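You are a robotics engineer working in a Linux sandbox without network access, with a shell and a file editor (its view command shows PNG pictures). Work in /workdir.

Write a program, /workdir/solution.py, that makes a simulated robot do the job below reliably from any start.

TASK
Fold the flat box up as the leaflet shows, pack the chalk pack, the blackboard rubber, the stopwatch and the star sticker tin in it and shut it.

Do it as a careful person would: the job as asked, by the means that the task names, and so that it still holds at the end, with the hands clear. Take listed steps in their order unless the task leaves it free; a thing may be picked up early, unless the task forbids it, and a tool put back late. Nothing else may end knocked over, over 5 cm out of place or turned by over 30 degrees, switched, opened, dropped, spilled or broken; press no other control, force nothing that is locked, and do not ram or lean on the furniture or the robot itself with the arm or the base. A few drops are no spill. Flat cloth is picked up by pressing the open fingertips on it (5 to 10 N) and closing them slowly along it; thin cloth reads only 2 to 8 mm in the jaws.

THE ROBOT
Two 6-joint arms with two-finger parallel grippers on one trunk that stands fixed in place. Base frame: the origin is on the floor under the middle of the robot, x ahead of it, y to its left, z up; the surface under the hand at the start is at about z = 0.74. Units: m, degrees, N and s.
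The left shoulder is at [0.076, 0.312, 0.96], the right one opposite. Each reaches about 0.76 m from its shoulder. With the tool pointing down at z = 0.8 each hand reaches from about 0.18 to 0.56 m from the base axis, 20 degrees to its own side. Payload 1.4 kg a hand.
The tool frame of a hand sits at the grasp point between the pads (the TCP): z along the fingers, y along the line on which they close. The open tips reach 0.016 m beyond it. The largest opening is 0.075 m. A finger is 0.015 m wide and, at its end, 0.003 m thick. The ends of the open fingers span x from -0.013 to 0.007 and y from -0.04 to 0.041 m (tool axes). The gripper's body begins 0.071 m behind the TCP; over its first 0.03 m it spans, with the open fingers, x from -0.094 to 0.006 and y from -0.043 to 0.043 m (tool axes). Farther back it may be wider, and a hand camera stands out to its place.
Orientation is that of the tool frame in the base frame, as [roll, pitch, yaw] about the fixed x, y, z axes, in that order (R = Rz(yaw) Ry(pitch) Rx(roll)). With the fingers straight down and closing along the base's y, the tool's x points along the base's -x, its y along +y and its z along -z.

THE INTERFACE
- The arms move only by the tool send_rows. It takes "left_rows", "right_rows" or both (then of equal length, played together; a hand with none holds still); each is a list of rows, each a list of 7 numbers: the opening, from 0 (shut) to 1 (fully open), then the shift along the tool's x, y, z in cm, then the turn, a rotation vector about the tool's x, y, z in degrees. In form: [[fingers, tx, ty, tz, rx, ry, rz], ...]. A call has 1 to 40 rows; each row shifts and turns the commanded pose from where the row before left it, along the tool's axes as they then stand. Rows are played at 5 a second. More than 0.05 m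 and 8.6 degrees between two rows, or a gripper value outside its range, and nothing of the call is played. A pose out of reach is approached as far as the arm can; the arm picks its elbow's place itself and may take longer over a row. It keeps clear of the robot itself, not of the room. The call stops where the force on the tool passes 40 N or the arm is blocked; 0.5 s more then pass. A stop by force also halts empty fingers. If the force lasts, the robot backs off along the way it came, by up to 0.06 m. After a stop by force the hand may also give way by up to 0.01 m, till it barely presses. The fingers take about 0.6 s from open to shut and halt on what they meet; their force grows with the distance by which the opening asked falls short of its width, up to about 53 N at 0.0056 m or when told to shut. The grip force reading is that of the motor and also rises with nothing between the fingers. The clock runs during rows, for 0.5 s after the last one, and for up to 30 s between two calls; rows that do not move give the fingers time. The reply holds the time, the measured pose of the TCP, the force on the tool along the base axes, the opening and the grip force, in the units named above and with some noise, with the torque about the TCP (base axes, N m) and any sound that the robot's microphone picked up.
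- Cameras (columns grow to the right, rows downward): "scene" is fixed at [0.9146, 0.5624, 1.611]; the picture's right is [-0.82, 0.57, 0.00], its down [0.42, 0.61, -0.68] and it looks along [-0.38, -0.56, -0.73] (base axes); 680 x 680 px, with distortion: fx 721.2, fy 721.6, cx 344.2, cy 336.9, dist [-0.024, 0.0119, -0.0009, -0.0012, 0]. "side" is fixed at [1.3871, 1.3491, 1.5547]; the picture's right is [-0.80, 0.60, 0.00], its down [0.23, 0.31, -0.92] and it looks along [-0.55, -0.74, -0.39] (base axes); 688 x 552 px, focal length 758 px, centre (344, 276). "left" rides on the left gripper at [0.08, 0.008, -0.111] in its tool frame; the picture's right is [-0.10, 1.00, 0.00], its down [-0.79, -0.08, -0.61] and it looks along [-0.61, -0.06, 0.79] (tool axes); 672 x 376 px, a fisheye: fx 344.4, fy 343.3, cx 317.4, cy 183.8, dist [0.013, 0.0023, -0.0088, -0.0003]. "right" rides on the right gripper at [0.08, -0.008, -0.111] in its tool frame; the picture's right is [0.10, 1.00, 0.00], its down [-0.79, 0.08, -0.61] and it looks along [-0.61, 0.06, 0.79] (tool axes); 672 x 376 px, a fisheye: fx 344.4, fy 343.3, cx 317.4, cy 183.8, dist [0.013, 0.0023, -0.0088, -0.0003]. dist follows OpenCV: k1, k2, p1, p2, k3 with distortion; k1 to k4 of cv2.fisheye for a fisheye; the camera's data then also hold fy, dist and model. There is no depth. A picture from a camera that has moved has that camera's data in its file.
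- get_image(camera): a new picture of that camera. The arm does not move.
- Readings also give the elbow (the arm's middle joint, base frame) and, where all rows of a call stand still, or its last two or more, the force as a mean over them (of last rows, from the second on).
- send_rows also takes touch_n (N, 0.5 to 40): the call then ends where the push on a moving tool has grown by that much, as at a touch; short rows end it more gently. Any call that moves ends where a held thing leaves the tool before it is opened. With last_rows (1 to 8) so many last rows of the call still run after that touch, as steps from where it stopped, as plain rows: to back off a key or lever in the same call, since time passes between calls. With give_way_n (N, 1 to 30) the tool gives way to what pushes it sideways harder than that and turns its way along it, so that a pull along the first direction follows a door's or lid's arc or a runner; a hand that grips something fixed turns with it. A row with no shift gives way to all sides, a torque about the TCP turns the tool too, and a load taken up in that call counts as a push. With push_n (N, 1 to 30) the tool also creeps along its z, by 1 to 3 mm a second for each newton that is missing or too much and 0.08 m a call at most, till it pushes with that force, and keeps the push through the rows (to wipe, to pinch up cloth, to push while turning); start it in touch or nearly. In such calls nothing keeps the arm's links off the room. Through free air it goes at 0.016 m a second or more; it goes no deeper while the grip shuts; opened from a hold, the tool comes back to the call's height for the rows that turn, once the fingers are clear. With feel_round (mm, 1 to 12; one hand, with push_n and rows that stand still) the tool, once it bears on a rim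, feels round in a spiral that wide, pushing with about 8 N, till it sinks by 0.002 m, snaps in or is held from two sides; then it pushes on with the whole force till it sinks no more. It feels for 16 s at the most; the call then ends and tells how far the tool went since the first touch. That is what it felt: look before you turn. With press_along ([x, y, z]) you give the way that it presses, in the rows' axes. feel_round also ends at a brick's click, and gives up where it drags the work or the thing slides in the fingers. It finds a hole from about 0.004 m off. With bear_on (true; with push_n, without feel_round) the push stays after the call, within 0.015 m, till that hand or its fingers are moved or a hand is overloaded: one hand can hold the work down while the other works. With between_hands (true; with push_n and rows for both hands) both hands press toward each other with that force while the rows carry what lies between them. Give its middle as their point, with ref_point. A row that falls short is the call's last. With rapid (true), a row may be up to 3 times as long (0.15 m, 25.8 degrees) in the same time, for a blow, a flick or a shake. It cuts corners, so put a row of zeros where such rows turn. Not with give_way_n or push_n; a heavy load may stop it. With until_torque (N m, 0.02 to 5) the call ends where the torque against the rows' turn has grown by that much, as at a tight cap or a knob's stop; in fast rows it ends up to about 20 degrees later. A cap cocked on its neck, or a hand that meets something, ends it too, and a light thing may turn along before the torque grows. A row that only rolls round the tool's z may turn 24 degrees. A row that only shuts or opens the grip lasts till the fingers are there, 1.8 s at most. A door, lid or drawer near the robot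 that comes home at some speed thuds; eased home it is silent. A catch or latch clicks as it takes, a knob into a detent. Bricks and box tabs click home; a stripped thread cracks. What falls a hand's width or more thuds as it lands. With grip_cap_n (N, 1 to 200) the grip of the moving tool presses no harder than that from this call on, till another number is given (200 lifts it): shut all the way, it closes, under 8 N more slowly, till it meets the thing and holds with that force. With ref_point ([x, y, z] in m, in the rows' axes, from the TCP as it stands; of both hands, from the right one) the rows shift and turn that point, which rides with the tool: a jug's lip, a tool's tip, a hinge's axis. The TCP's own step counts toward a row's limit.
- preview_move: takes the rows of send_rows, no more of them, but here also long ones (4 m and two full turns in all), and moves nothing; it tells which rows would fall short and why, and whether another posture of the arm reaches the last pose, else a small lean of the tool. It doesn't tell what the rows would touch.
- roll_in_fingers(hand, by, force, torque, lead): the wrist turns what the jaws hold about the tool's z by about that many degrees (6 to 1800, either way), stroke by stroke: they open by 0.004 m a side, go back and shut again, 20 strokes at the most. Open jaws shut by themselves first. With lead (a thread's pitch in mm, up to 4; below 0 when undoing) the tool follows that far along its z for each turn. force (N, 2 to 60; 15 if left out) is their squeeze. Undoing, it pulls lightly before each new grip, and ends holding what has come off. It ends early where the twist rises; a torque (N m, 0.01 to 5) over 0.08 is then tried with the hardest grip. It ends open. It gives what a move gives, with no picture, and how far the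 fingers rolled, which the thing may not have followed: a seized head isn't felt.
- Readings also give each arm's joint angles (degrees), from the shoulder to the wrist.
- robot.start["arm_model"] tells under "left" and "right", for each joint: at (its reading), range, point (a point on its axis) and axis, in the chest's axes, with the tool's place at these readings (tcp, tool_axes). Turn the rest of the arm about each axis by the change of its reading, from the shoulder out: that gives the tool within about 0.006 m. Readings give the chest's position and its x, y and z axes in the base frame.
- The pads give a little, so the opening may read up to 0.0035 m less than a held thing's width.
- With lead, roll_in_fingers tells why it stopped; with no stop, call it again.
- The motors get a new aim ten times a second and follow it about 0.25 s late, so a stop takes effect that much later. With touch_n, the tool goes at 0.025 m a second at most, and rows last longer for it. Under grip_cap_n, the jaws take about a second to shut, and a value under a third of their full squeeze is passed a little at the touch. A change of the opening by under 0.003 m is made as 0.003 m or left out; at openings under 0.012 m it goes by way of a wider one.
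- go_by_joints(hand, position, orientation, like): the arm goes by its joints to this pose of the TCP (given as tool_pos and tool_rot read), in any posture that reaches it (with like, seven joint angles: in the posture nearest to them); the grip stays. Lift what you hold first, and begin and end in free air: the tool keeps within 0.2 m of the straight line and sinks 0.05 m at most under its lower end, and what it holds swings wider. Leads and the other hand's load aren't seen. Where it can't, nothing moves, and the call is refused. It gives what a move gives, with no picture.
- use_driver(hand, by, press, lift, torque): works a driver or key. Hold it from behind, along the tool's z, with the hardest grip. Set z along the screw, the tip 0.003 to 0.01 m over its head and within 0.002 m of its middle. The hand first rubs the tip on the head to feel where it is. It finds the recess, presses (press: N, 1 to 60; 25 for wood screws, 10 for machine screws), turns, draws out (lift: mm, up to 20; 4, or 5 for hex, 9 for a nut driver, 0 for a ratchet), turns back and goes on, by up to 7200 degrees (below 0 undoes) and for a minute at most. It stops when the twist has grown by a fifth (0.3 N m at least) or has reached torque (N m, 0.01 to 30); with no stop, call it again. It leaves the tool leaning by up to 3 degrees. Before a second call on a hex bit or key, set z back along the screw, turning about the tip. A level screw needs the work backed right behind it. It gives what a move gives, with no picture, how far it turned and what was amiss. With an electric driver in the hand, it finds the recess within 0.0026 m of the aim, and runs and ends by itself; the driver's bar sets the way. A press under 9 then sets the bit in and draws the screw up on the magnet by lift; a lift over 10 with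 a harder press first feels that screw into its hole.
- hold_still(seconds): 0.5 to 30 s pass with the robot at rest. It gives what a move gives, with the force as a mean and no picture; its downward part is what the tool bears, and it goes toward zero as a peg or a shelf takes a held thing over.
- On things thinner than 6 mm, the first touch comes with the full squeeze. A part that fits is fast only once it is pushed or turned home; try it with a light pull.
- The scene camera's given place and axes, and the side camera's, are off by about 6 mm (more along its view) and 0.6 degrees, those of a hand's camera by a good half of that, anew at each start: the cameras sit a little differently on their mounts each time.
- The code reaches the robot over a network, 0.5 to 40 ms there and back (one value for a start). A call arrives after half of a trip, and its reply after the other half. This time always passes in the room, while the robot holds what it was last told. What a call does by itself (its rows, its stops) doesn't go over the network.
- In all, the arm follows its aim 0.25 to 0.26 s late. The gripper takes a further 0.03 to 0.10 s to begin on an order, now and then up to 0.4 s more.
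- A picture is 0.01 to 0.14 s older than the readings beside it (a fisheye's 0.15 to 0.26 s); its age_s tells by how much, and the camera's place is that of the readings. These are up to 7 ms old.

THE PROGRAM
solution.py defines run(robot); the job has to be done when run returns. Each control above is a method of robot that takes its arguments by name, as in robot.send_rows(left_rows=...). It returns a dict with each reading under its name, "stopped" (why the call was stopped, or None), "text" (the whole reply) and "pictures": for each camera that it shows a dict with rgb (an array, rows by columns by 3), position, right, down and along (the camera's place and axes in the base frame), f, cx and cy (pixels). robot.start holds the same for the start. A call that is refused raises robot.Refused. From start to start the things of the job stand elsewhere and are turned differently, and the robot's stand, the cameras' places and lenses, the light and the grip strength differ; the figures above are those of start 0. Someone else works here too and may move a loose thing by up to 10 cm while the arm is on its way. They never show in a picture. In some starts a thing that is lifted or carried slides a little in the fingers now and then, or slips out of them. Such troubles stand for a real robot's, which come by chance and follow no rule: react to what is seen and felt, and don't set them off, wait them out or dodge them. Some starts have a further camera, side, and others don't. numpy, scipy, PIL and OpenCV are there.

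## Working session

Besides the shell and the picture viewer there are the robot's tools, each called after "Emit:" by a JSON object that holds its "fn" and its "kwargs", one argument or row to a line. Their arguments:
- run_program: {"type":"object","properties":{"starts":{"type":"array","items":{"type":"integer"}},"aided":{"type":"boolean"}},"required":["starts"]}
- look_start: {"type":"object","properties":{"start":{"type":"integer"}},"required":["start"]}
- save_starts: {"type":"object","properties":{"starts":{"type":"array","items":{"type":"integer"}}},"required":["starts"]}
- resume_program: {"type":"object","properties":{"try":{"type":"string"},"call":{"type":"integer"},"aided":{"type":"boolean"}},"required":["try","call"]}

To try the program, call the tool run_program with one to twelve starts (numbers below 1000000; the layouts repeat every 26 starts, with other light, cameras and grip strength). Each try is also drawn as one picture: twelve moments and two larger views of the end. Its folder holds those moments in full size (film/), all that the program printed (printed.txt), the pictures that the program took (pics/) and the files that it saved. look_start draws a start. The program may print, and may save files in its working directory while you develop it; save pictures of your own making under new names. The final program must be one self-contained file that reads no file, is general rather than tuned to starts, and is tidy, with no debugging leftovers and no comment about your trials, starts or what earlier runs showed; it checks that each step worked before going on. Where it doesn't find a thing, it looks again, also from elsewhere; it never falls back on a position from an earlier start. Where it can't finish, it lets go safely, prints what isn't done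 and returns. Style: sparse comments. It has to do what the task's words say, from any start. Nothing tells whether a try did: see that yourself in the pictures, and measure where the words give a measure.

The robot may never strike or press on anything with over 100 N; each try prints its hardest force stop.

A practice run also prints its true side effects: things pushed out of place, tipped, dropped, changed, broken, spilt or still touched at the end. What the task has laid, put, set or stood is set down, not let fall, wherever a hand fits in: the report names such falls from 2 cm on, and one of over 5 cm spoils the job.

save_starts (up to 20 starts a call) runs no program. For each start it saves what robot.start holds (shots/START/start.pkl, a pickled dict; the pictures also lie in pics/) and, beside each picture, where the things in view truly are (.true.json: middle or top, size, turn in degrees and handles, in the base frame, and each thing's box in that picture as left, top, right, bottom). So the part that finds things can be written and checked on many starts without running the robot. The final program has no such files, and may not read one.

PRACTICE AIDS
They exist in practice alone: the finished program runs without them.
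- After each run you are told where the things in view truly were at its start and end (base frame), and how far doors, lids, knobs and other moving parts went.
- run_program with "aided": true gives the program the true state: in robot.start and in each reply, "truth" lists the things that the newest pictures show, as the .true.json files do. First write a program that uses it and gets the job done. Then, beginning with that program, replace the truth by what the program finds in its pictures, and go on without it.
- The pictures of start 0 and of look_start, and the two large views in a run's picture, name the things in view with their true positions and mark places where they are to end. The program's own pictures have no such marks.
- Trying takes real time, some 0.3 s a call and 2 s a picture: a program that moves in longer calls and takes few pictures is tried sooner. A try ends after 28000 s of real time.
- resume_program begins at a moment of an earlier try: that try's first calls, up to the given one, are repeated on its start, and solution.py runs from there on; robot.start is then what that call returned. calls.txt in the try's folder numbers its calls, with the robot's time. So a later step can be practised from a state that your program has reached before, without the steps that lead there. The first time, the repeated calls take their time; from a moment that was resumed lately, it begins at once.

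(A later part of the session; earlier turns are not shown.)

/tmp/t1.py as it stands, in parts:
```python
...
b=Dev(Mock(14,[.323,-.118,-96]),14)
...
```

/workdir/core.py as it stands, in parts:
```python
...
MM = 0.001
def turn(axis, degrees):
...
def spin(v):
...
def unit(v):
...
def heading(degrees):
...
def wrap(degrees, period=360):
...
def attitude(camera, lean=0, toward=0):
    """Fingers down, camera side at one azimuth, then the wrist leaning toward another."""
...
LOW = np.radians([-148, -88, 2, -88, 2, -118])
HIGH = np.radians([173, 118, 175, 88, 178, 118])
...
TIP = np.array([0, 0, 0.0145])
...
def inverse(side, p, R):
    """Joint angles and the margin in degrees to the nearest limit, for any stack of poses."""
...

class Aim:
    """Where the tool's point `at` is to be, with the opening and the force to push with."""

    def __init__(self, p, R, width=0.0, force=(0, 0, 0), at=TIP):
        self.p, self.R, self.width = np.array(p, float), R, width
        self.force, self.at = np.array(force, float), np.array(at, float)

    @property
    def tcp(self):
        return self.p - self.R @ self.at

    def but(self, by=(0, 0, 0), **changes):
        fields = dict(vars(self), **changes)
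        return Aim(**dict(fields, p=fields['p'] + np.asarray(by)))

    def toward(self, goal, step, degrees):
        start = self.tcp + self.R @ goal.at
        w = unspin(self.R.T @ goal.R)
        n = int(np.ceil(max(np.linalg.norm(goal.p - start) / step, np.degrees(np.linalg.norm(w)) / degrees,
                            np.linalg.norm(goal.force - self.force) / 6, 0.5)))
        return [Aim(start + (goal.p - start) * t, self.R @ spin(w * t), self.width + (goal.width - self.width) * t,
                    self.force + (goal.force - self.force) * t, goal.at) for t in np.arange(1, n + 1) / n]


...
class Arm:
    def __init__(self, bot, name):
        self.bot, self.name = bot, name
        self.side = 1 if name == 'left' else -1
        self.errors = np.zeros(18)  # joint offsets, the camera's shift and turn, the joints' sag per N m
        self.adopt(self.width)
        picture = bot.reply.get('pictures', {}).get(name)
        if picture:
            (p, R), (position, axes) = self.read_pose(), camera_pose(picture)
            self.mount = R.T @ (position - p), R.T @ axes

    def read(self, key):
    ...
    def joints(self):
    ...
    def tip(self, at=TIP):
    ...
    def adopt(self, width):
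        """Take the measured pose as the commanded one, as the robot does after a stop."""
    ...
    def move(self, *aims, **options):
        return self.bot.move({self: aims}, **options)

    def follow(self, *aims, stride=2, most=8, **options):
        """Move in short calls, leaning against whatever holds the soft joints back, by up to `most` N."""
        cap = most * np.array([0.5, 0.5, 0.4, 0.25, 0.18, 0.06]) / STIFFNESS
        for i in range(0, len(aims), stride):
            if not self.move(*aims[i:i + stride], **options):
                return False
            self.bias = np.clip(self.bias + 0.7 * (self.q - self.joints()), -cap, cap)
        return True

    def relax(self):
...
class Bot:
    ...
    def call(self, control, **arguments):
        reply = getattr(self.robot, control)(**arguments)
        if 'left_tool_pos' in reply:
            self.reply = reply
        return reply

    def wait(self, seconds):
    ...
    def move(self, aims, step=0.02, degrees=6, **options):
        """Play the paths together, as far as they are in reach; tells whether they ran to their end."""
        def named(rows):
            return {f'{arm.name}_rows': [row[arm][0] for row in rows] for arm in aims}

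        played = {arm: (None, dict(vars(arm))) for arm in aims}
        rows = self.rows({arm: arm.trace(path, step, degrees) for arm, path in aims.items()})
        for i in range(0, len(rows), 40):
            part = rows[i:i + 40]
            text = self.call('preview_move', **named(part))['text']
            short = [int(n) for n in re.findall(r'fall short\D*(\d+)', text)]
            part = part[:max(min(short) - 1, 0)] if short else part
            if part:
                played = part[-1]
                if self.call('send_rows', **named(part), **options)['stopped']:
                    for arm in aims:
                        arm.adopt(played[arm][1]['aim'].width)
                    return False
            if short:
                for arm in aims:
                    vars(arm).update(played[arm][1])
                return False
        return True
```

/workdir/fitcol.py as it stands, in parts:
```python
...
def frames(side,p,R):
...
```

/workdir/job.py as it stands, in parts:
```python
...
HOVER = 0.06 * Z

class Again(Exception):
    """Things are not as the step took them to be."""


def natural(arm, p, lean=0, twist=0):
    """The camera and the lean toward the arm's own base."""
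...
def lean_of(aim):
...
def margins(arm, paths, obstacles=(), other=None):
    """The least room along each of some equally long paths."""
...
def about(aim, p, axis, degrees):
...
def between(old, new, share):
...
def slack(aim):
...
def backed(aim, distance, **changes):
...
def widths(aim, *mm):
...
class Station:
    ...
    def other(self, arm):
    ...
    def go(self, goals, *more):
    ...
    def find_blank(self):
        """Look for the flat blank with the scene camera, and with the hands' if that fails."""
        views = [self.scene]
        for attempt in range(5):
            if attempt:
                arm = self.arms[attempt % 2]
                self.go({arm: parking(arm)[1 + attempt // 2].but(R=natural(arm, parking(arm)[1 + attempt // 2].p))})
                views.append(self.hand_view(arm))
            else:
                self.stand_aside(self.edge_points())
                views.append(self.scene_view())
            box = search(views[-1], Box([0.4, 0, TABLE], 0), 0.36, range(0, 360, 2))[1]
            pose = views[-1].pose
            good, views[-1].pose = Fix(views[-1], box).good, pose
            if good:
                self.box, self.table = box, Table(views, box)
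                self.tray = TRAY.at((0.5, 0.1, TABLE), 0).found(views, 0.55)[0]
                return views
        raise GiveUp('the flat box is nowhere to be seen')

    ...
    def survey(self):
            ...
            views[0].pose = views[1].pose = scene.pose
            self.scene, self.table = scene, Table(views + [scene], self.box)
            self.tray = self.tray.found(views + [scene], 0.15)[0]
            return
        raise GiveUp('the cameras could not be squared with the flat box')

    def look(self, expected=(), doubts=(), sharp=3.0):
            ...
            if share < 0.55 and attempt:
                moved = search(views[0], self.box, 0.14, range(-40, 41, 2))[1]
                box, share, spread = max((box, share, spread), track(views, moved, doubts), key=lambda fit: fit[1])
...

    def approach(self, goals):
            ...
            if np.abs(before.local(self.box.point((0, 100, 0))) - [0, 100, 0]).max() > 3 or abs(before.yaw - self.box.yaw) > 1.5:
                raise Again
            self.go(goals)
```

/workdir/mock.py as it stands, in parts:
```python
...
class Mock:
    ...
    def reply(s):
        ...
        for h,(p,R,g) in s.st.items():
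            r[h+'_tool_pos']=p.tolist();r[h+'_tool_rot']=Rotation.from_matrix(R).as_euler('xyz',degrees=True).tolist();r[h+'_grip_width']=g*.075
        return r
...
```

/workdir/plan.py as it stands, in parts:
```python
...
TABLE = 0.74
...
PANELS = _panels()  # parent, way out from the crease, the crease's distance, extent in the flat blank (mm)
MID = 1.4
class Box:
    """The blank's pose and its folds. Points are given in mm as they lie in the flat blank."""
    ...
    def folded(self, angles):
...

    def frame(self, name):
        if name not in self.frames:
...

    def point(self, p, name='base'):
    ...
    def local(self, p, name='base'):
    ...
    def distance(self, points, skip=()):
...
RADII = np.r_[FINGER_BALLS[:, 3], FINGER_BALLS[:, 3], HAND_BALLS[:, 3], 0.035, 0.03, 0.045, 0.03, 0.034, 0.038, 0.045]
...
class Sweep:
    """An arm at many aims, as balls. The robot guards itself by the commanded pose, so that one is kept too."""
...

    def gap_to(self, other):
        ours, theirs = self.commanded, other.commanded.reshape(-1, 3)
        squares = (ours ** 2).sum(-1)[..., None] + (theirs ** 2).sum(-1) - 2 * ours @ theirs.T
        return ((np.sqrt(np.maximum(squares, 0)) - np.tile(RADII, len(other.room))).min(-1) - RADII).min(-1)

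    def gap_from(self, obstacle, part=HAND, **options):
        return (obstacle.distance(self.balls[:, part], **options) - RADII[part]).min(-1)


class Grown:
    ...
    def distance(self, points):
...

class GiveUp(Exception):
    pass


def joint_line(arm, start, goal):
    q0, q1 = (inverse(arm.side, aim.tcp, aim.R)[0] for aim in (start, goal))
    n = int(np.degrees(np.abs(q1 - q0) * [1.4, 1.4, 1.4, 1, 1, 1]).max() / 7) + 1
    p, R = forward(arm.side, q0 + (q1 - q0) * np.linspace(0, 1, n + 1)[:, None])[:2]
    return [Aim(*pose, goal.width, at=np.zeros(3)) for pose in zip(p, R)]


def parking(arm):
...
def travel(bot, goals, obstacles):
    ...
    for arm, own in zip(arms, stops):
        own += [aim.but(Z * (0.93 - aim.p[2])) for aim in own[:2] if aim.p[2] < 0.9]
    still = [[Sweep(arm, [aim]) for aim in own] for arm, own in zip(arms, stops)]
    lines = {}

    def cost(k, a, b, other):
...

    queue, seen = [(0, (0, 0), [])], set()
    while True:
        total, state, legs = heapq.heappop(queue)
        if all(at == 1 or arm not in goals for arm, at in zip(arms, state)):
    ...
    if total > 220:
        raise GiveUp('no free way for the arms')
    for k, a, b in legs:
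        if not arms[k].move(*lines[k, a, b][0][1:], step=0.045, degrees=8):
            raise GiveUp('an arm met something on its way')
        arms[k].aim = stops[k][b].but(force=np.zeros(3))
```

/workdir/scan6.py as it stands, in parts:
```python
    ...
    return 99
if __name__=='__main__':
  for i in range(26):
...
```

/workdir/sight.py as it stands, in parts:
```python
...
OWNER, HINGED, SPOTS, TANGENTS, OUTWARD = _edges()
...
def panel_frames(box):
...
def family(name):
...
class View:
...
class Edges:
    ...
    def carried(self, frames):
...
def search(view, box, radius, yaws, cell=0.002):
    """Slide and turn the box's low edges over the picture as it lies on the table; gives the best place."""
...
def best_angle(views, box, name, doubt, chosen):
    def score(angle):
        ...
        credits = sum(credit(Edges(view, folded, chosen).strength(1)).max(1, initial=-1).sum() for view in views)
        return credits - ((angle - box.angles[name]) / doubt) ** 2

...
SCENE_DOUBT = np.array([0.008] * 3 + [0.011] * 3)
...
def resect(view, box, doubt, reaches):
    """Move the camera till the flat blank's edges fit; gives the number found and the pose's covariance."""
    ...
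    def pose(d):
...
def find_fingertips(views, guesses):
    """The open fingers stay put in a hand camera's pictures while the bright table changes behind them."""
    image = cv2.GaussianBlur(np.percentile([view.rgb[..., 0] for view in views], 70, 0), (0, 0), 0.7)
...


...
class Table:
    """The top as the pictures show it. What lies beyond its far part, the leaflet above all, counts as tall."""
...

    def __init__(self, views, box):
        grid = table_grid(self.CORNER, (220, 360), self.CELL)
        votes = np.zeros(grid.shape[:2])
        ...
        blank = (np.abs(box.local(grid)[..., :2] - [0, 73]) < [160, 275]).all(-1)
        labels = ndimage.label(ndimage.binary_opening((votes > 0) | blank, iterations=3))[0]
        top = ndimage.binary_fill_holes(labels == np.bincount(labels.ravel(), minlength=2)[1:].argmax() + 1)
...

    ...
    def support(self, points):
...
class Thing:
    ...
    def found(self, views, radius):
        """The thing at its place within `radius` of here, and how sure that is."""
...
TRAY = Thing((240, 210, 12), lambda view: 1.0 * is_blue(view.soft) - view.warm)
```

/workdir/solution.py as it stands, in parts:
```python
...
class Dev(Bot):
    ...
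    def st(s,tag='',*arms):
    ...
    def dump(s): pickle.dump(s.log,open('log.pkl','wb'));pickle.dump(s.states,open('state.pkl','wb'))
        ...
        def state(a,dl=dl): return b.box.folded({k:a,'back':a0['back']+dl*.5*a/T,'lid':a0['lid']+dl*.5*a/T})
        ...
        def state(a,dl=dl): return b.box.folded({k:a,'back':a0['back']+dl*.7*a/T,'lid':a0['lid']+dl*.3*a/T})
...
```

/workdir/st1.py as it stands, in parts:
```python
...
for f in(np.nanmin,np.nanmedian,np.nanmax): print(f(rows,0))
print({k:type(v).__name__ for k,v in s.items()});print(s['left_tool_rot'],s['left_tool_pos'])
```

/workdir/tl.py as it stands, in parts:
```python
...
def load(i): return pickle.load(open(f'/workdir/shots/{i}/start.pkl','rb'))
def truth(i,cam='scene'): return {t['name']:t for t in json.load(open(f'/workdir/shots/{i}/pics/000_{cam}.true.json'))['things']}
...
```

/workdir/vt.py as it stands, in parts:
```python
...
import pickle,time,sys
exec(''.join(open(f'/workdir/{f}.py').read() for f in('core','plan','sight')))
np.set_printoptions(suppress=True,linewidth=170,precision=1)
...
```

```bash
cd /workdir && python - <<'E'
s=open('core.py').read()
s=s.replace('''class Aim:
''','''class GiveUp(Exception):
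    pass


class Again(Exception):
    """A step was cut short, or things were not as it took them to be."""


class Aim:
''')
s=s.replace('''            if not self.move(*aims[i:i + stride], **options):
                return False
            self.bias = np.clip(self.bias + 0.7 * (self.q - self.joints()), -cap, cap)
        return True
''','''            self.move(*aims[i:i + stride], **options)
            self.bias = np.clip(self.bias + 0.7 * (self.q - self.joints()), -cap, cap)
''')
s=s.replace('''        """Play the paths together, as far as they are in reach; tells whether they ran to their end."""''','''        """Play the paths together, as far as they are in reach."""''')
s=s.replace('''                if self.call('send_rows', **named(part), **options)['stopped']:
                    for arm in aims:
                        arm.adopt(played[arm][1]['aim'].width)
                    return False
''','''                stopped = self.call('send_rows', **named(part), **options)['stopped']
                if stopped:
                    for arm in aims:
                        arm.adopt(played[arm][1]['aim'].width)
                    raise Again(stopped)
''')
s=s.replace('''                return False
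        return True
''','''                raise Again(text)
''')
s=s.replace("return self.bot.move({self: aims}, **options)","self.bot.move({self: aims}, **options)")
s=s.replace("        self.errors = np.zeros(18)  #","        self.busy = False\n        self.errors = np.zeros(18)  #")
open('core.py','w').write(s)

s=open('plan.py').read()
s=s.replace('''class GiveUp(Exception):
    pass


''','')
s=s.replace('''    def frame(self, name):''','''    def resting_on(self, name):
        """The box tipped over so that this panel lies where it lay in the flat blank."""
        R, t = self.frame(name)
        box = self.folded({})
        box.frames['base'] = self.R @ R.T @ self.R, self.origin + self.R @ R.T @ (self.origin - t)
        return box

    def frame(self, name):''')
a=s.index("    def gap_to(self, other):");b=s.index("    def gap_from(")
s=s[:a]+'''    def gap_to(self, other):
        ours = self.commanded.astype(np.float32)
        own_squares, gap = (ours ** 2).sum(-1)[..., None], np.inf
        for theirs in other.commanded.astype(np.float32):
            squares = own_squares + (theirs ** 2).sum(-1) - 2 * ours @ theirs.T
            gap = np.minimum(gap, ((np.sqrt(np.abs(squares)) - RADII.astype(np.float32)).min(-1) - RADII).min(-1))
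        return gap

'''+s[b:]
s=s.replace('''        own += [aim.but(Z * (0.93 - aim.p[2])) for aim in own[:2] if aim.p[2] < 0.9]
''','''        own += [aim.but(Z * (0.93 - aim.p[2])) for aim in own[:2] if aim.p[2] < 0.9]
        if arm.busy:
            del own[1:]
''')
s=s.replace('''    while True:
        total, state, legs''','''    while queue:
        total, state, legs''')
s=s.replace('''        if not arms[k].move(*lines[k, a, b][0][1:], step=0.045, degrees=8):
            raise GiveUp('an arm met something on its way')
''','''        arms[k].move(*lines[k, a, b][0][1:], step=0.045, degrees=8)
''')
s=s.replace("raise GiveUp('no free way for the arms')","raise Again('no free way for the arms')")
open('plan.py','w').write(s)

s=open('sight.py').read()
s=s.replace("    def __init__(self, views, box):\n        grid","    def __init__(self, views, box, tray):\n        grid")
s=s.replace("((votes > 0) | blank, iterations=3)","((votes > 0) | blank | (tray.distance(grid) < 0.015), iterations=3)")
s=s.replace("return credits - ((angle - box.angles[name]) / doubt) ** 2","return credits - 0.4 * ((angle - box.angles[name]) / doubt) ** 2")
open('sight.py','w').write(s)

s=open('job.py').read()
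s=s.replace('''                self.box, self.table = box, Table(views, box)
                self.tray = TRAY.at((0.5, 0.1, TABLE), 0).found(views, 0.55)[0]
''','''                self.box, self.tray = box, TRAY.at((0.5, 0.1, TABLE), 0).found(views, 0.55)[0]
                self.table = Table(views, box, self.tray)
''')
s=s.replace('''            self.scene, self.table = scene, Table(views + [scene], self.box)
            self.tray = self.tray.found(views + [scene], 0.15)[0]
''','''            self.scene, self.tray = scene, self.tray.found(views + [scene], 0.15)[0]
            self.table = Table(views + [scene], self.box, self.tray)
''')
s=s.replace('''class Again(Exception):
    """Things are not as the step took them to be."""


''','')
s=s.replace("raise Again\n","raise Again('the box has moved')\n")
s=s.replace("moved = search(views[0], self.box, 0.14, range(-40, 41, 2))[1]","moved = search(views[0], self.box, 0.14 * attempt, range(-30 * attempt, 30 * attempt + 1, 2))[1]")
open('job.py','w').write(s)
E
cat > fold.py <<'E'


# ---------------------------------------------------------------- handling the box

FRONT = ('front', 'top', 'inner', 'left front ear', 'right front ear')
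ABOVE_PADS = [*range(5, 10), *range(15, 35)]
FOLDING_PLACE = (0.383, -0.155, -132)
SET = 0.59  # share of its sharpest fold that a crease keeps after half a minute


def hand_of(name):
    return -1 if 'left' in name else 1


def rising(degrees, out=X):
    """The way along a flap that has risen so far, and the normal of its inner face."""
    c, s = heading(degrees)[:2]
    return out * c + Z * s, Z * c - out * s


def bear(arm, spot):
    """Touch lightly first, so that the force acts from where the fingertip really is."""
    light = slack(spot).but(force=-5 * Z)
    arm.move(slack(spot).but(0.012 * Z), slack(spot), light, step=0.012)
    here = arm.tip(spot.at)
    arm.move(light.but(p=here), spot.but(p=here))
    arm.busy = True


def lift_off(arm, height=0.07):
    aim, arm.busy = slack(arm.aim), False
    return [aim, aim.but(0.012 * Z), aim.but(height * Z)]


def take(arm, grip, press=0):
    arm.move(grip, step=0.012)
    arm.move(*widths(grip, *np.linspace(0.7 * grip.width / MM, 0, 4), 0), grip.but(width=0, force=-press * Z))
    arm.busy = True


def let_go(arm, width=30, distance=0.055):
    aim, arm.busy = slack(arm.aim), False
    return [aim, *widths(aim, 0.4 * width, 0.8 * width, width, width), backed(aim, distance, width=width * MM)]


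class Handler(Station):
    def holder(self, arm, worker, spots, boxes, force):
        """The best way for a shut hand to press one of the spots while the other arm is at work, and its room."""
        leans = [(0, 0), *product((15, 30, 42), range(0, 360, 45))]
        turns = np.array([attitude(camera, *lean) for camera in range(0, 360, 30) for lean in leans])
        aims = [Aim(p, R, 0, -force * Z) for p in self.box.point([(*spot, 3) for spot in spots])
                for R in turns[inverse(arm.side, p - turns @ TIP, turns)[1] > 0] if self.table.support(p) > 0.008]
        if not aims:
            return None, -1
        room = margins(arm, [[aim] for aim in aims], self.around, worker)
        order = np.argsort([0.0003 * lean_of(aim) for aim in aims] - np.minimum(room, 0.025))[:400]
        aims = [aims[i] for i in order]
        room = margins(arm, [[aim, slack(aim).but(HOVER)] for aim in aims], boxes + self.around, worker)
        best = np.argmax(np.minimum(room, 0.025) - [0.0003 * lean_of(aim) for aim in aims])
        return aims[best], room[best]

    def teamwork(self, options, find_holder, most=3):
        """From options (arm, path, cost, details), the one that leaves most room with a holding hand beside it."""
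        room = np.zeros(len(options))
        for arm in self.arms:
            own = [i for i, option in enumerate(options) if option[0] is arm]
            if own:
                room[own] = np.minimum(margins(arm, [options[i][1] for i in own], self.around), 0.02)
        best = -np.inf, None
        for i in np.argsort([option[2] for option in options] - room)[:most]:
            arm, path, cost, details = options[i]
            if room[i] - cost > best[0]:
                hold, hold_room = find_holder(self.other(arm), Sweep(arm, path))
                self.note(arm.name, room[i], hold_room, cost)
                best = max(best, (min(room[i], hold_room) - cost, (arm, details, hold, min(room[i], hold_room))), key=lambda b: b[0])
        if best[1][3] < -0.012:
            raise Again('no room for both hands')
        return best[1][:3]

    def note(self, *what):
        pass

    def front_grips(self):
        return [self.box.aim((x, -83, 24), attitude(camera, lean, 0), 36)
                for x, camera, lean in product(range(-75, 76, 25), (0, 180), (-35, -20, 0, 20, 35))]

    def front_holder(self, arm, worker, boxes=()):
        grips = self.front_grips()
        room = margins(arm, [[grip, backed(grip, 0.05)] for grip in grips], self.around, worker)
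        sweep = Sweep(arm, grips)
        own = np.min([sweep.gap_from(box, skip=FRONT) for box in [self.box, *boxes]], 0)
        room = np.minimum(room, np.where(own < 0.006, own - 0.02, own + 0.01))
        return grips[room.argmax()], room.max()

    def clearance(self, box, origins):
        """Room for the box at each origin: off the tray and the leaflet, clear of the robot, and on the table."""
        R, t = panel_frames(box)
        rim = (np.einsum('nij,nj->ni', R[OWNER], SPOTS * MM) + t[OWNER])[::3] - box.origin + origins[:, None]
        feet = box.point([(x, y, 0) for x in (-90, 110) for y in (-95, 80)]) - box.origin + origins[:, None]
        return np.min([self.tray.distance(rim).min(1) - 0.012 - 0.02 * (self.tray.distance(rim * [1, 1, 0] + TABLE * Z).min(1) == 0),
                       self.table.distance(rim).min(1) - 0.015, rim[..., 0].min(1) - 0.165,
                       self.table.support(feet).min(1)], 0)

    def place_near(self, x, y, yaw):
        shifts = np.c_[np.mgrid[-0.1:0.11:0.01, -0.16:0.11:0.01].reshape(2, -1).T, np.zeros(21 * 27)]
        origins, best = shifts + [x, y, TABLE], (np.inf, None)
        for change in range(-24, 25, 3):
            lack = np.maximum(0.008 - self.clearance(Box(origins[0], yaw + change, self.box.angles), origins), 0)
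            cost = ((shifts / 0.03) ** 2).sum(1) + (change / 9) ** 2 + (lack / 0.003) ** 2
            best = min(best, (cost.min(), Box(origins[cost.argmin()], yaw + change, self.box.angles)), key=lambda b: b[0])
        return best[1]

    def drag(self, goal):
        """Slide the flat blank a stretch toward the goal under both hands' fingertips."""
        box = self.box
        share = min(1, 0.1 / np.linalg.norm(goal.origin - box.origin), 15 / max(abs(wrap(goal.yaw - box.yaw)), 1))
        stages = [between(box, goal, share * t / 0.8) for t in np.linspace(0, 1, 9)]
        options = {}
        for arm, rows in ((self.left, (-160, -110, -50, 10)), (self.right, (50, 110, 170, 230))):
            paths = []
            for x, y, lean, twist in product((-70, 0, 70), rows, (0, 15, 30, 42), (-60, 0, 60)):
                points = [stage.point((x, y, 3)) for stage in stages]
                R = natural(arm, points[4], lean, twist)
                pull = 3.5 * unit(points[-1] - points[0]) - 10 * Z
                if self.table.support(np.array(points)).min() > 0.015:
                    paths.append([Aim(p, R, 0, pull) for p in points])
            room = margins(arm, [path[::4] + [slack(path[0]).but(HOVER)] for path in paths], self.around)
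            score = np.minimum(room, 0.02) - [0.0003 * lean_of(path[0]) for path in paths]
            options[arm] = [(score[i], paths[i]) for i in np.argsort(-score)[:25]]

        def merit(pair):
            (ours, left), (theirs, right) = pair
            gap = Sweep(self.left, left[::8]).gap_to(Sweep(self.right, right[::8])).min() - 0.02
            return min(ours, theirs, gap) + 0.03 * np.linalg.norm(left[0].p - right[0].p)

        paths = {arm: path for arm, (_, path) in zip(self.arms, max(product(*options.values()), key=merit))}
        self.approach({arm: slack(path[0]).but(HOVER) for arm, path in paths.items()})
        for arm, path in paths.items():
            bear(arm, path[0].but(force=-10 * Z))
        self.box = between(box, goal, share)
        self.bot.move({arm: [aim.but(arm.aim.p - path[0].p) for aim in path] for arm, path in paths.items()}, step=0.008)
        self.bot.move({arm: lift_off(arm) for arm in self.arms})

    def wall_grips(self):
        if self.box.angles['inner'] > 80:
            return self.front_grips()
        grips = []
        for name in ('left side', 'right side'):
            s = hand_of(name)
            for y, flip, lean in product((-25, 0, 25), (-1, 1), (-30, -15, 0, 15, 30)):
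                R = turn(Z, lean) @ np.column_stack([s * flip * Y, -flip * Z, -s * X])
                if self.box.angles[name] > 25:
                    grips.append(self.box.aim((s * 128, y, MID), R, 40, name=name))
        return grips

    def haul(self, arm, goal):
        """Take the box, held by a wall, as far toward the goal as the arm has room."""
        grip = slack(arm.aim)
        stages = [between(self.box, goal, t) for t in np.linspace(0, 1, 9)]
        path = [carried(grip, self.box, stage).but(0.004 * Z) for stage in stages]
        room = margins(arm, [[aim] for aim in path], self.around, Sweep(self.other(arm), [self.other(arm).aim]))
        end = max(np.cumprod(room > min(room[0], 0.003) - 0.003).sum() - 1, 0)
        self.box = stages[end]
        arm.move(*path[:end + 1], path[end].but(-0.004 * Z), path[end].but(-0.004 * Z, force=-6 * Z))

    def carry(self, goal):
        stages = [between(self.box, goal, t) for t in np.linspace(0, 1, 5)]
        grips, best = self.wall_grips(), (-np.inf, None, None)
        skip = FRONT if self.box.angles['inner'] > 80 else family('left side') + family('right side')
        for arm in self.arms:
            room = margins(arm, [[aim] for grip in grips for aim in [backed(grip, 0.05)] + [carried(grip, self.box, stage) for stage in stages]],
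                           self.around).reshape(len(grips), -1)
            room[:, 0] = np.minimum(room[:, 0], Sweep(arm, grips).gap_from(self.box, skip=skip) - 0.004)
            score = np.clip(np.minimum.accumulate(room, 1), -0.005, 0.012).sum(1) - [2e-4 * lean_of(grip) for grip in grips]
            best = max(best, (score.max(), arm, grips[score.argmax()]), key=lambda b: b[0])
        _, arm, grip = best
        self.approach({arm: backed(grip, 0.05), self.other(arm): parking(self.other(arm))[0]})
        take(arm, grip)
        self.haul(arm, goal)
        arm.move(*let_go(arm))

    def free_hands(self):
        """Let go of whatever the hands hold or press, and draw them back."""
        for arm in self.arms:
            arm.relax()
            if arm.aim.p[2] < 0.9 or arm.busy:
                arm.aim = arm.aim.but(p=arm.tip(arm.aim.at))
                try:
                    arm.move(*let_go(arm, max(arm.width / MM + 12, arm.aim.width / MM), 0.045))
                except Again:
                    pass

    def achieve(self, what, step, done, doubts=(), place=None, tries=4):
        """Repeat a step, with the box near the place that suits it, till the pictures show it done."""
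        moves = 0
        while not done(self.box.angles):
            goal = place and self.place_near(*place)
            astray = goal and (np.linalg.norm(goal.origin - self.box.origin) > 0.022 or abs(wrap(goal.yaw - self.box.yaw)) > 7)
            if tries == 0:
                raise GiveUp(what)
            try:
                if astray and moves < 7:
                    moves, open_doubts = moves + 1, {}
                    (self.carry if self.wall_grips() else self.drag)(goal)
                else:
                    tries, open_doubts = tries - 1, doubts
                    step()
            except Again as reason:
                self.note(reason)
                self.free_hands()
            self.look(doubts=open_doubts)


# ---------------------------------------------------------------- sides, ears and front wall


class Folder(Handler):
    def lift_blank(self):
        """Pin the left side, get the blank up by its right edge, and so start both side creases."""
        box = self.box

        def plan(camera, y):
            def outer(p, lean, force=(0, 0, 0), width=75):
                R = turn(Y, lean) @ attitude(camera)
                return box.aim(p, R, width, force, at=TIP + np.sign(R[0, 1]) * Y * width / 2 * MM)

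            def rim(angle, radius=252.3, over=0):
                return np.array([-101.5, y, MID]) + np.array([radius, over]) @ rising(angle)

            def hooked(angle, width=75):
                lean, depth = np.interp(angle, [6, 58], [25, 32]), np.interp(angle, [6, 58], [24, 32])
                return outer(rim(angle, over=-1.5) - depth * rising(90 - lean)[0], lean, width=width)

            butt = [outer((159, y, z), 3.5) for z in (60, 12, 4, 0)]
            butt += [outer((x, y, 0), 3.5, (-push, 0, -4)) for x, push in ((158, 0), (156, 2), (154, 4), (152, 7), (151, 9))]
            flick = [outer(rim(a, over=-1.5), 3.5 - min(0.7 * a, 23), np.array([-9, 1.5]) @ rising(a))
                     for a in (2, 6, 12, 19, 26, 33, 38)]
            flick += [outer(rim(38, 268), -17), outer(rim(27, 274), 0)]
            hook = [outer(p, 25) for p in ((175, y, 50), (170, y, 7), (140, y, 5))] + [hooked(a) for a in range(6, 59, 4)]
            hook += [hooked(58, width) for width in (65, 52, 39, 26, 13, 0, 0)]
            lower = []
            for tilt in np.linspace(58, 0, 13):
                flap = 58 + (58 - tilt) * 0.45
                p = rim(tilt, 203) + 17 * rising(flap)[0]
                lower.append(box.aim(p, turn(Y, 90 - flap) @ attitude(camera)))
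            return butt, flick, hook, lower

        options = []
        for camera, y in product((90, -90), (0, 30, 55)):
            parts = plan(camera, y)
            path = [parts[0][0], parts[0][-1], parts[1][3], parts[1][6], *parts[2][1:16:4], parts[3][0], parts[3][-1]]
            options.append((self.right, path, 1e-4 * abs(y - 30), parts))
        tilted = [box.folded({'left side': a}).resting_on('left side') for a in (30, 60)]
        spots = [(-124, y) for y in (-45, 0, 45)]
        _, (butt, flick, hook, lower), pin = self.teamwork(options, lambda *both: self.holder(*both, spots, tilted, 22))
        started = box.angles['left side'] > 9
        self.approach({self.left: slack(pin).but(HOVER), self.right: hook[0] if started else butt[0]})
        bear(self.left, pin)
        if not started:
            self.right.move(*butt, step=0.012)
            self.right.move(*flick, step=0.045, degrees=8)
        self.right.move(*hook)
        self.right.busy = True
        self.box = box.folded({'left side': 27, 'right side': 42})
        off = lift_off(self.left)
        self.left.move(*off[:2], off[1].but(box.R @ [-0.05, 0, 0.08]))
        self.right.move(*lower, lower[-1].but(force=-8 * Z))
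        self.bot.wait(3)
        self.right.move(*let_go(self.right, 36))

    def fold_side(self, name, press):
        """Push a side over almost flat and hold it there, so that it springs back to upright."""
        box, s, start = self.box, hand_of(name), self.box.angles[name]

        def plan(camera, y, tilt):
            def at(angle, force=0):
                lean = np.interp(angle, [30, 75, 110], [35, 10, 0])
                along, inward = rising(angle, s * X)
                finger = rising(max(angle, 90 - lean), s * X)
                depth, off = np.interp(angle, [90, 130], [13, 9]), np.interp(angle, [90, 120, 150], [5, 3.5, 2.5])
                p = np.array([s * 101.5, y, MID]) + 49.3 * along - np.array([depth, off]) @ finger
                return box.aim(p, turn(Y, s * lean) @ attitude(camera, tilt, -90), 0, force * inward)
            return at

        options = []
        for arm, camera, y, tilt in product(self.arms, (90, -90), (-45, 0, 45), (0, 12, 24)):
            at = plan(camera, y, tilt)
            path = [at(start).but(box.R @ X * s * 0.015 + 0.05 * Z), at(start), at(75, 3), at(110, 6), at(150, press)]
            options.append((arm, path, 1e-4 * abs(y) + 4e-4 * tilt, at))
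        spots = list(product((-80, -40, 0, 40, 80), (-165, -115, -50, 50, 112, 170)))
        boxes = [box.folded({name: a}) for a in (start, 80, 120, 150)]
        arm, at, hold = self.teamwork(options, lambda *both: self.holder(*both, spots, boxes, 20))
        beside = at(start).but(box.R @ X * s * 0.015)
        self.approach({arm: beside.but(0.05 * Z), self.other(arm): slack(hold).but(HOVER)})
        bear(self.other(arm), hold)
        arm.move(beside, *[at(a, np.interp(a, [start, 135], [0, 7])) for a in np.linspace(start, 135, 12)])
        self.box = box.folded({name: 88, **{ear: -10 for ear in family(name)[1:]}})
        for force in (10, 13, press):
            arm.move(at(150, force))
            self.bot.wait(1)
        self.bot.wait(30)
        beside = at(90).but(box.R @ X * s * 0.012)
        arm.move(*[at(a) for a in np.linspace(150, 90, 7)], beside, beside.but(0.05 * Z))
        self.other(arm).move(*lift_off(self.other(arm)))

    def fold_ear(self, name, top):
        """Take an ear by its faces from above and roll the wrist."""
        s, way, now = hand_of(name), 1 if 'back' in name else -1, self.box.angles[name]
        box = self.box.folded({PANELS[name][0]: 90})

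        def plan(flip):
            R = np.column_stack([flip * way * Y, np.cross(-s * X, flip * way * Y), -s * X])
            p = (s * 133, way * (127 if flip > 0 else 113), MID)
            return lambda angle, width=0: box.folded({name: angle}).aim(p, R, width, name=name)

        options = []
        for arm, flip, ahead, end in product(self.arms, (1, -1), (0, 15, 30), (top, 110)):
            at, start = plan(flip), now + ahead
            if start < end - 30 and (end == top or now < 45):
                path = [at(start, 55).but(0.04 * Z)] + [at(a) for a in np.linspace(start, end, 5)]
                options.append((arm, path, 2e-4 * ahead + 4e-4 * (top - end), (at, start, end)))
        spots = list(product((-65, 0, 65), (-165, -115, -45, 45, 112, 170, 240)))
        boxes = [box.folded({name: a}) for a in (0, 45, 90, 135)]
        arm, (at, start, end), hold = self.teamwork(options, lambda *both: self.holder(*both, spots, boxes, 11))
        self.approach({arm: at(start, 55).but(0.04 * Z), self.other(arm): slack(hold).but(HOVER)})
        bear(self.other(arm), hold)
        take(arm, at(start, 55))
        self.box = self.box.folded({name: SET * end})
        arm.move(*[at(a) for a in np.linspace(start, end, 15)])
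        self.bot.wait(25 * (end == top))
        arm.move(*[at(a) for a in np.linspace(end, SET * end, 9)], *let_go(arm))
        self.other(arm).move(*lift_off(self.other(arm)))

    def start_front(self, tilt=52):
        """Pin the front wall and tip the box toward it by its right side, so that a finger gets under the wall later."""
        box, options = self.box, []
        for camera, lean, y in product((-90, 90), (0, 15, 25), (0, 20)):
            grip = box.aim((101.5, y, 26), attitude(camera, lean, 90), 40)
            path = [about(grip.but(width=0), box.point((0, -86.5, MID)), box.R @ X, a) for a in np.linspace(0, tilt, 11)]
            options.append((self.right, [grip.but(HOVER)] + path[::2], 2e-4 * (25 - lean), (grip, path)))
        spots = [(x, -116) for x in (-50, -20, 10)]
        boxes = [box.folded({'front': a}).resting_on('front') for a in (0, tilt)]
        _, (grip, path), pin = self.teamwork(options, lambda *both: self.holder(*both, spots, boxes, 20))
        self.approach({self.right: grip.but(HOVER), self.left: slack(pin).but(HOVER)})
        bear(self.left, pin)
        take(self.right, grip)
        self.right.move(*path)
        self.box = box.folded({'front': 22})
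        self.bot.wait(3)
        self.right.move(*path[:3:-1])
        off = lift_off(self.left, 0.02)
        self.left.move(*off, off[-1].but(box.R @ [0, -0.04, 0.05]))
        self.right.move(*path[3::-1], *let_go(self.right))

    def fold_front(self):
        """Raise the front wall, roll it over the ears between the open fingers, and pinch its tabs into their slots."""
        box, start = self.box, self.box.angles['front']

        def plan(camera, first_x, first_tilt):
            def finger(which, y, z, lean, width, force=(0, 0), x=-30, tilt=0):
                R = turn(X, lean) @ attitude(camera, tilt, 180)
                return box.aim((x, y, z), R, width, (0, *force), at=TIP + which * np.sign(R[1, 1]) * Y * width / 2 * MM)

            def raising(angle):
                lean = np.interp(angle, [50, 90], [28, 20])
                along, inward = rising(angle, -Y)
                p = [0, -86.5, MID] + 104 * along - np.array([16, 4]) @ rising(max(angle, 90 - lean), -Y)
                x, tilt = np.interp(angle, [45, 90], [first_x, -30]), np.interp(angle, [45, 90], [first_tilt, 0])
                return finger(1, *p[1:], lean, np.interp(angle, [30, 70], [0, 62]), 3 * inward[1:], x, tilt)

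            def rolling(angle):
                (c, s), (half_c, half_s) = heading(angle)[:2], heading(angle / 2)[:2]
                y, z = -86.5 + 6.8 * half_s + 36 * s - 4 * c, 50.6 + 6.8 * half_c + 36 * c + 2 * s
                lean, force = np.interp(angle, [90, 140, 180], [20, 6, 0]), np.interp(angle, [0, 30, 100, 180], [4, 7, 7, 0])
                width = (y + 89) / heading(lean)[0] + np.interp(angle, [60, 100], [25, 0]) if angle > 60 else 62
                return finger(1, y, z, lean, min(width, 62), (force * max(c, 0), -force * s))

            up = [raising(a) for a in range(15, 91, 5) if a > min(start, 80) - 5]
            down = [slack(up[0]).but(box.R @ [0, -0.025, z]) for z in (0.05, 0)]
            low = [finger(1, -62, 20, 0, 30)] + [finger(1, -60, z, 0, 32) for z in (12, 6, 6)]
            return down, up, [rolling(a) for a in range(10, 171, 10)], low, [finger(-1, -89, 6, 0, w) for w in (24, 18, 12, 0)]

        options = []
        for camera, x, tilt in product((0, 180), (-30, -60), (0, 15)):
            down, up, over, low, pinch = parts = plan(camera, x, tilt)
            options.append((self.left, down + [up[0], up[len(up) // 2], up[-1]] + over[::4] + low[-1:], 3e-4 * tilt, parts))
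        spots = list(product((-30, 0, 30, 65), (0, 25, 50)))
        arm, (down, up, over, low, pinch), hold = self.teamwork(options, lambda *both: self.holder(*both, spots, [box], 20))
        self.approach({arm: down[0], self.right: slack(hold).but(HOVER)})
        bear(self.right, hold)
        arm.move(*down)
        self.box = box.folded({'front': 52, 'top': 53, 'inner': 33, 'left front ear': 86, 'right front ear': 86})
        arm.follow(*up, stride=3, degrees=8)
        arm.follow(*over, degrees=8)
        arm.relax()
        arm.move(low[0])
        arm.follow(*low[1:], stride=1)
        for aim in pinch:
            try:
                arm.move(aim, aim, aim)
            except Again:
                pass  # the wall leaves the fingers as its tabs snap in
        self.bot.wait(0.5)
        if arm.width < 0.0125:
            self.box = box.folded({'left side': 90, 'right side': 90, **dict(zip(FRONT, (90, 82, 98, 90, 90)))})
        arm.relax()
        arm.aim = Aim(arm.tip(), arm.aim.R)
        arm.move(*let_go(arm, 30, 0.08))
        self.right.move(*lift_off(self.right))

    def walls(self):
        sides = {'left side': 16, 'right side': 22}
        self.achieve('lifting the blank', self.lift_blank, lambda now: now['left side'] > 18 and now['right side'] > 25,
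                     sides, FOLDING_PLACE, 6)
        for name in ('right side', 'left side'):
            presses = iter((15, 17, 19, 21))
            self.achieve(f'folding up the {name}', lambda: self.fold_side(name, next(presses)), lambda now: now[name] > 85,
                         {name: 30, **dict.fromkeys(family(name)[1:], 8)}, FOLDING_PLACE)
        for end, top, enough in (('front', 138, 74), ('back', 153, 85)):
            for name in (f'right {end} ear', f'left {end} ear'):
                self.achieve(f'folding in the {name}', lambda: self.fold_ear(name, top), lambda now: now[name] > enough,
                             {name: 45}, FOLDING_PLACE)
        self.achieve('starting the front wall', self.start_front, lambda now: now['front'] > 15, {'front': 12}, FOLDING_PLACE)
        self.achieve('locking the front wall', self.fold_front, lambda now: now['front'] > 85 and now['inner'] > 80,
                     {'front': 35, 'inner': 30}, FOLDING_PLACE)
E
cat > dev2.py <<'E'

import pickle,os,sys,time,traceback
SHORT={'left side':'Ls','right side':'Rs','left front ear':'LF','right front ear':'RF','left back ear':'LB','right back ear':'RB','front':'F','top':'T','inner':'I','back':'B','lid':'lid','tuck':'tk','left wing':'Lw','right wing':'Rw'}
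LONG={'front':'front wall','top':'wall top','inner':'inner wall','back':'back wall','tuck':'lid flap','left wing':'left lid wing','right wing':'right lid wing'}
I=lambda v:'('+','.join('%d'%round(x) for x in v)+')'
class Proxy:
    def __init__(s,robot): s.robot,s.start,s.Refused,s.n,s.truth,s.fresh,s.t=robot,robot.start,robot.Refused,0,{},set(),0;s.take(robot.start)
    def take(s,r):
        s.t=r.get('time_s',s.t)
        if r.get('truth'): s.fresh={x['name'] for x in r['truth']};s.truth.update({x['name']:x for x in r['truth']})
    def __getattr__(s,k):
        def f(**kw):
            s.n+=1;r=getattr(s.robot,k)(**kw);s.take(r)
            for c,p in r.get('pictures',{}).items(): p['n']=s.n
            if VERBOSE and k in('send_rows',) and JOB[0].table: say('  .',arms=[a for a in JOB[0].arms if a.name+'_rows' in kw],reply=r)
            return r
        return f
JOB=[None];VERBOSE=False;LOG=[];STATES={};SEEN=set()
def true_box(P):
    t=P.truth;fb=t['flat box'];yaw=fb['yaw']
    if {'flat box back wall','flat box front wall'}<=P.fresh:
        d=np.array(t['flat box back wall']['pivot'])-t['flat box front wall']['pivot'];yaw=np.degrees(np.arctan2(d[1],d[0]))-90
    return Box([*fb['centre'][:2],.74],yaw).folded({k:t['flat box '+LONG.get(k,k)]['now'] for k in SHORT if 'flat box '+LONG.get(k,k) in t})
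def say(tag,arms=(),reply=None,show=None):
    job=JOB[0];P=job.bot.robot;b=job.box;out=f'{tag} #{P.n} t{P.t:.0f}'
    if 'flat box' in P.truth:
        T=true_box(P);out+=f" d{I(b.local(T.origin)[:2])}{wrap(T.yaw-b.yaw):+.0f}"+(f" tilt{P.truth['flat box']['tilt']}" if P.truth['flat box']['tilt']>1 else '')
        for k in SHORT:
            fresh='flat box '+LONG.get(k,k) in P.fresh
            if reply is not None:
                if fresh and abs(T.angles[k]-b.angles[k])>3: out+=f' {SHORT[k]}={T.angles[k]:.0f}'
            elif k in(show or()) or fresh and abs(T.angles[k]-b.angles[k])>3.5: out+=f" {SHORT[k]}={b.angles[k]:.0f}/{T.angles[k]:.0f}{'' if fresh else '?'}"
    else: out+=' '+I([*b.origin[:2]*1000,b.yaw])+''.join(f' {SHORT[k]}={b.angles[k]:.0f}' for k in show or())
    if reply is not None:
        old=job.bot.reply;job.bot.reply=reply
        for h in arms: out+=f" |{h.name[0]} {I(b.local(h.tip(h.aim.at)))} F{I(b.R.T@h.read('ft_force'))} w{1000*h.width:.0f}"
        job.bot.reply=old
    print(out)
def snapshot(job):
    d={k:v for k,v in vars(job).items() if k not in('bot','arms','left','right','lenses','scene','table')}
    d['tray']=job.tray and(job.tray.foot,job.tray.yaw)
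    return pickle.dumps(plain(dict(job=d,arms=[{k:v for k,v in vars(a).items() if k!='bot'} for a in job.arms],n=job.bot.robot.n)))
def plain(x):
    if isinstance(x,Box): return ('Box',x.origin,x.yaw,x.angles)
    if isinstance(x,Aim): return ('Aim',vars(x))
    if isinstance(x,Thing): return ('Thing',[k for k,v in THINGS().items() if v.colour is x.colour][0],x.foot,x.yaw)
    if isinstance(x,dict): return {k:plain(v) for k,v in x.items()}
    if isinstance(x,list): return [plain(v) for v in x]
    return x
THINGS=lambda:{'tray':TRAY,**globals().get('ITEMS',{})}
def rich(x):
    if isinstance(x,tuple) and x and isinstance(x[0],str):
        return Box(*x[1:]) if x[0]=='Box' else Aim(**x[1]) if x[0]=='Aim' else THINGS()[x[1]].at(*x[2:]) if x[0]=='Thing' else x
    if isinstance(x,dict): return {k:rich(v) for k,v in x.items()}
    if isinstance(x,list): return [rich(v) for v in x]
    return x
def instrument(cls):
    look,survey,achieve,trk=cls.look,cls.survey,cls.achieve,track
    def track2(views,box,doubts):
        r=trk(views,box,doubts);track2.last=f'v{len(views)} s{r[1]:.2f}'
        P=JOB[0].bot.robot
        LOG.append(dict(n=P.n,views=[(v.lens,v.pose) for v in views],prior=plain(box),doubts=dict(doubts),truth='flat box' in P.truth and plain(true_box(P)),fresh=set(P.fresh)));return r
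    globals()['track']=track2
    def look2(s,*a,**k):
        r=look(s,*a,**k);say('  look '+track2.last,show=k.get('doubts'));STATES[s.bot.robot.n]=snapshot(s);return r
    def survey2(s):
        survey(s);say('survey '+I([*s.box.origin[:2]*1000,s.box.yaw]));STATES[s.bot.robot.n]=snapshot(s)
    def achieve2(s,what,*a,**k):
        if not a[1](s.box.angles): print(what,'at',I([*s.box.origin[:2]*1000,s.box.yaw]))
        return achieve(s,what,*a,**k)
    cls.look,cls.survey,cls.achieve=look2,survey2,achieve2
    cls.note=lambda s,*w:print('   ',*[round(1000*x) if isinstance(x,(float,np.floating)) else str(x)[:150] for x in w])
def begin(robot,cls,run=None,call=None):
    instrument(cls);P=Proxy(robot)
    if run:
        import glob;d=pickle.load(open(glob.glob(f'/workdir/runs/{run}*/state.pkl')[0],'rb'));st=rich(pickle.loads(d['states'][call]));STATES.update({k:v for k,v in d['states'].items() if k<=call})
        P.n=call;first=robot.start if 'left_tool_pos' in robot.start else P.hold_still(seconds=.5)
        P.start=dict(first,pictures=d['pictures']);job=cls(P);vars(job).update(st['job']);job.tray=TRAY.at(*st['job']['tray']);job.scene.pose=d['scene']
        job.table=Table.__new__(Table);vars(job.table).update(d['table'])
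        for a,v in zip(job.arms,st['arms']): vars(a).update(v)
    else: job=cls(P)
    JOB[0]=job;return job
def finish(job,pics=True):
    pickle.dump(dict(states=STATES,pictures=job.bot.robot.start['pictures'],scene=job.scene.pose,table=job.table and vars(job.table)),open('state.pkl','wb'))
    if pics:
        for e in LOG: e['views']=[({k:v for k,v in l.items() if k!='rgb'},cv2.imencode('.png',l['rgb'])[1],p) for l,p in e['views']]
        pickle.dump(LOG,open('log.pkl','wb'))
E
cat > x1.py <<'E'
def run(robot):
    job=begin(robot,Folder)
    try:
        job.survey()
        for a in job.arms: print(I(a.errors*np.r_[[573]*6,[1000]*3,[573]*9]))
        print('tray',I([*job.tray.foot[:2]*1000,job.tray.yaw]))
        globals()['VERBOSE']=True
        job.achieve('lifting the blank', job.lift_blank, lambda now: now['left side'] > 18 and now['right side'] > 25,{'left side': 16, 'right side': 22}, FOLDING_PLACE, 2)
    except Exception: print(traceback.format_exc()[-700:])
    finally: finish(job)
E
cat > mk.sh <<'E'
#!/bin/bash
cd /workdir; cat core.py plan.py sight.py job.py fold.py $(ls lid.py pack.py 2>/dev/null) dev2.py $1.py > solution.py
E
chmod +x mk.sh; ./mk.sh x1
cat > mock2.py <<'E'
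"""kinematic dry run over layouts: mock2.py 'method names' starts..."""
import sys,os,time,pickle,traceback
from tl import load,truth
from multiprocessing import Pool
src=''.join(open(f'/workdir/{f}.py').read() for f in('core','plan','sight','job','fold','lid','pack') if os.path.exists(f'/workdir/{f}.py'));exec(src)
I=lambda v:'('+','.join('%d'%round(x) for x in v)+')'
def rpy(a): return Rotation.from_euler('xyz',a,degrees=True).as_matrix()
class Mock:
    class Refused(Exception): pass
    def __init__(s,n):
        s.start=load(n);s.st={h:[np.array(s.start[h+'_tool_pos']),rpy(s.start[h+'_tool_rot']),1] for h in('left','right')};s.t=0;s.n=0
    def reply(s):
        r=dict(s.start);s.n+=1
        for h,(p,R,g) in s.st.items():
            r[h+'_tool_pos']=p.tolist();r[h+'_tool_rot']=Rotation.from_matrix(R).as_euler('xyz',degrees=True).tolist();r[h+'_grip_width']=g*.075
        return r
    def play(s,kw,real):
        for h in s.st:
            p,R,g=s.st[h]
            for i,row in enumerate(kw.get(h+'_rows',[])):
                row=np.array(row);assert np.linalg.norm(row[1:4])<=5 and np.linalg.norm(row[4:])<=8.6,row
                p=p+R@row[1:4]/100;R=R@spin(np.radians(row[4:]));g=row[0]
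                q,m=inverse(1 if h=='left' else -1,p,R)
                if not real and (m<-19 or np.minimum(q-LOW,HIGH-q).min()<-.035): return f'{h} hand would fall short: row {i+1} {np.degrees(q).round()}'
            if real: s.st[h]=[p,R,g]
        return ''
    def send_rows(s,**kw): s.play(kw,True);return s.reply()
    def hold_still(s,seconds): return s.reply()
    def preview_move(s,**kw): s.n+=1;return dict(text=s.play(kw,False),stopped=None)
def layout(n):
    f=f'/workdir/v/lay{n}.pkl'
    if not os.path.exists(f):
        v=View(load(n)['pictures']['scene']);fb=truth(n)['flat box'];box=Box([*fb['centre'][:2],.74],fb['yaw']);b=search(v,box,.05,range(-4,5))[1]
        Q=turn(Z,box.yaw-b.yaw);v.pose=box.origin+Q@(v.pose[0]-b.origin),Q@v.pose[1];resect(v,box,SCENE_DOUBT,(8,5,3));vs=[v]
        P=load(n)['pictures'];vs+=[View(P['side'])] if n in(4,6,8,11,13,22,25) else []
        tr=TRAY.at((.5,.1,.74),0).found(vs,.55)[0];tb=Table(vs,box,tr)
        pickle.dump((box.origin,box.yaw,tr.foot,tr.yaw,vars(tb)),open(f,'wb'))
    o,y,tf,ty,tv=pickle.load(open(f,'rb'));tb=Table.__new__(Table);vars(tb).update(tv);return Box(o,y),TRAY.at(tf,ty),tb
def make(n):
    Base=globals().get('Packer') or globals().get('Lidder') or Folder
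    class J(Base):
        out=''
        def look(s,expected=(),doubts=(),**k): s.box=s.box.folded(dict(expected))
        def approach(s,goals): s.go(goals)
        def note(s,*w):
            if len(w)==1: s.out+=f' !{str(w[0])[:50]}'
            else: s.last=max(getattr(s,'last',-9),min(w[1],w[2]))
        def achieve(s,what,*a,**k):
            s.out+=' |'+''.join(x[0] for x in what.split()[-3:] if x not in('the','in','up'));s.last=-9;o=s.box
            try: Base.achieve(s,what,*a,**k)
            finally: s.out+=(f' {1000*s.last:.0f}' if s.last>-9 else '')+(I([*s.box.origin[:2]*1000,s.box.yaw]) if np.linalg.norm(o.origin-s.box.origin)>.001 else '')
    j=J(Mock(n));j.box,j.tray,j.table=layout(n);j.go({a:parking(a)[1] for a in j.arms});return j
def one(n):
    t0=time.time();j=make(n)
    try: exec(sys.argv[1],globals(),dict(j=j,n=n))
    except (GiveUp,Again) as e: j.out+=f' GIVEUP {e}'
    except Exception: j.out+=traceback.format_exc()[-400:]
    return f'{n}:{j.out} [{j.bot.robot.n}c {time.time()-t0:.0f}s]'
if __name__=='__main__':
    with Pool(2) as p:
        for r in p.imap(one,[int(a) for a in sys.argv[2:]] or range(26)): print(r,flush=True)
E
OMP_NUM_THREADS=1 OPENBLAS_NUM_THREADS=1 python mock2.py 'j.walls()' 14 1 18 10
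```

```text
14: |lb(383,-145,-132)lambda>
  File "<string>", line 1233, in holder
  File "<string>", line 897, in support
  File "<string>", line 894, in _read
    raise RuntimeError('input and output rank must be > 0')
RuntimeError: input and output rank must be > 0
 [20c 2s]
1: |lb(353,-195,-153)lambda>
  File "<string>", line 1233, in holder
  File "<string>", line 897, in support
  File "<string>", line 894, in _read
    raise RuntimeError('input and output rank must be > 0')
RuntimeError: input and output rank must be > 0
 [20c 2s]
18: |lb(380,-139,-128)lambda>
  File "<string>", line 1233, in holder
  File "<string>", line 897, in support
  File "<string>", line 894, in _read
    raise RuntimeError('input and output rank must be > 0')
RuntimeError: input and output rank must be > 0
 [52c 5s]
10: |lb(383,-175,-129)lambda>
  File "<string>", line 1233, in holder
  File "<string>", line 897, in support
  File "<string>", line 894, in _read
    raise RuntimeError('input and output rank must be > 0')
RuntimeError: input and output rank must be > 0
 [20c 2s]
```

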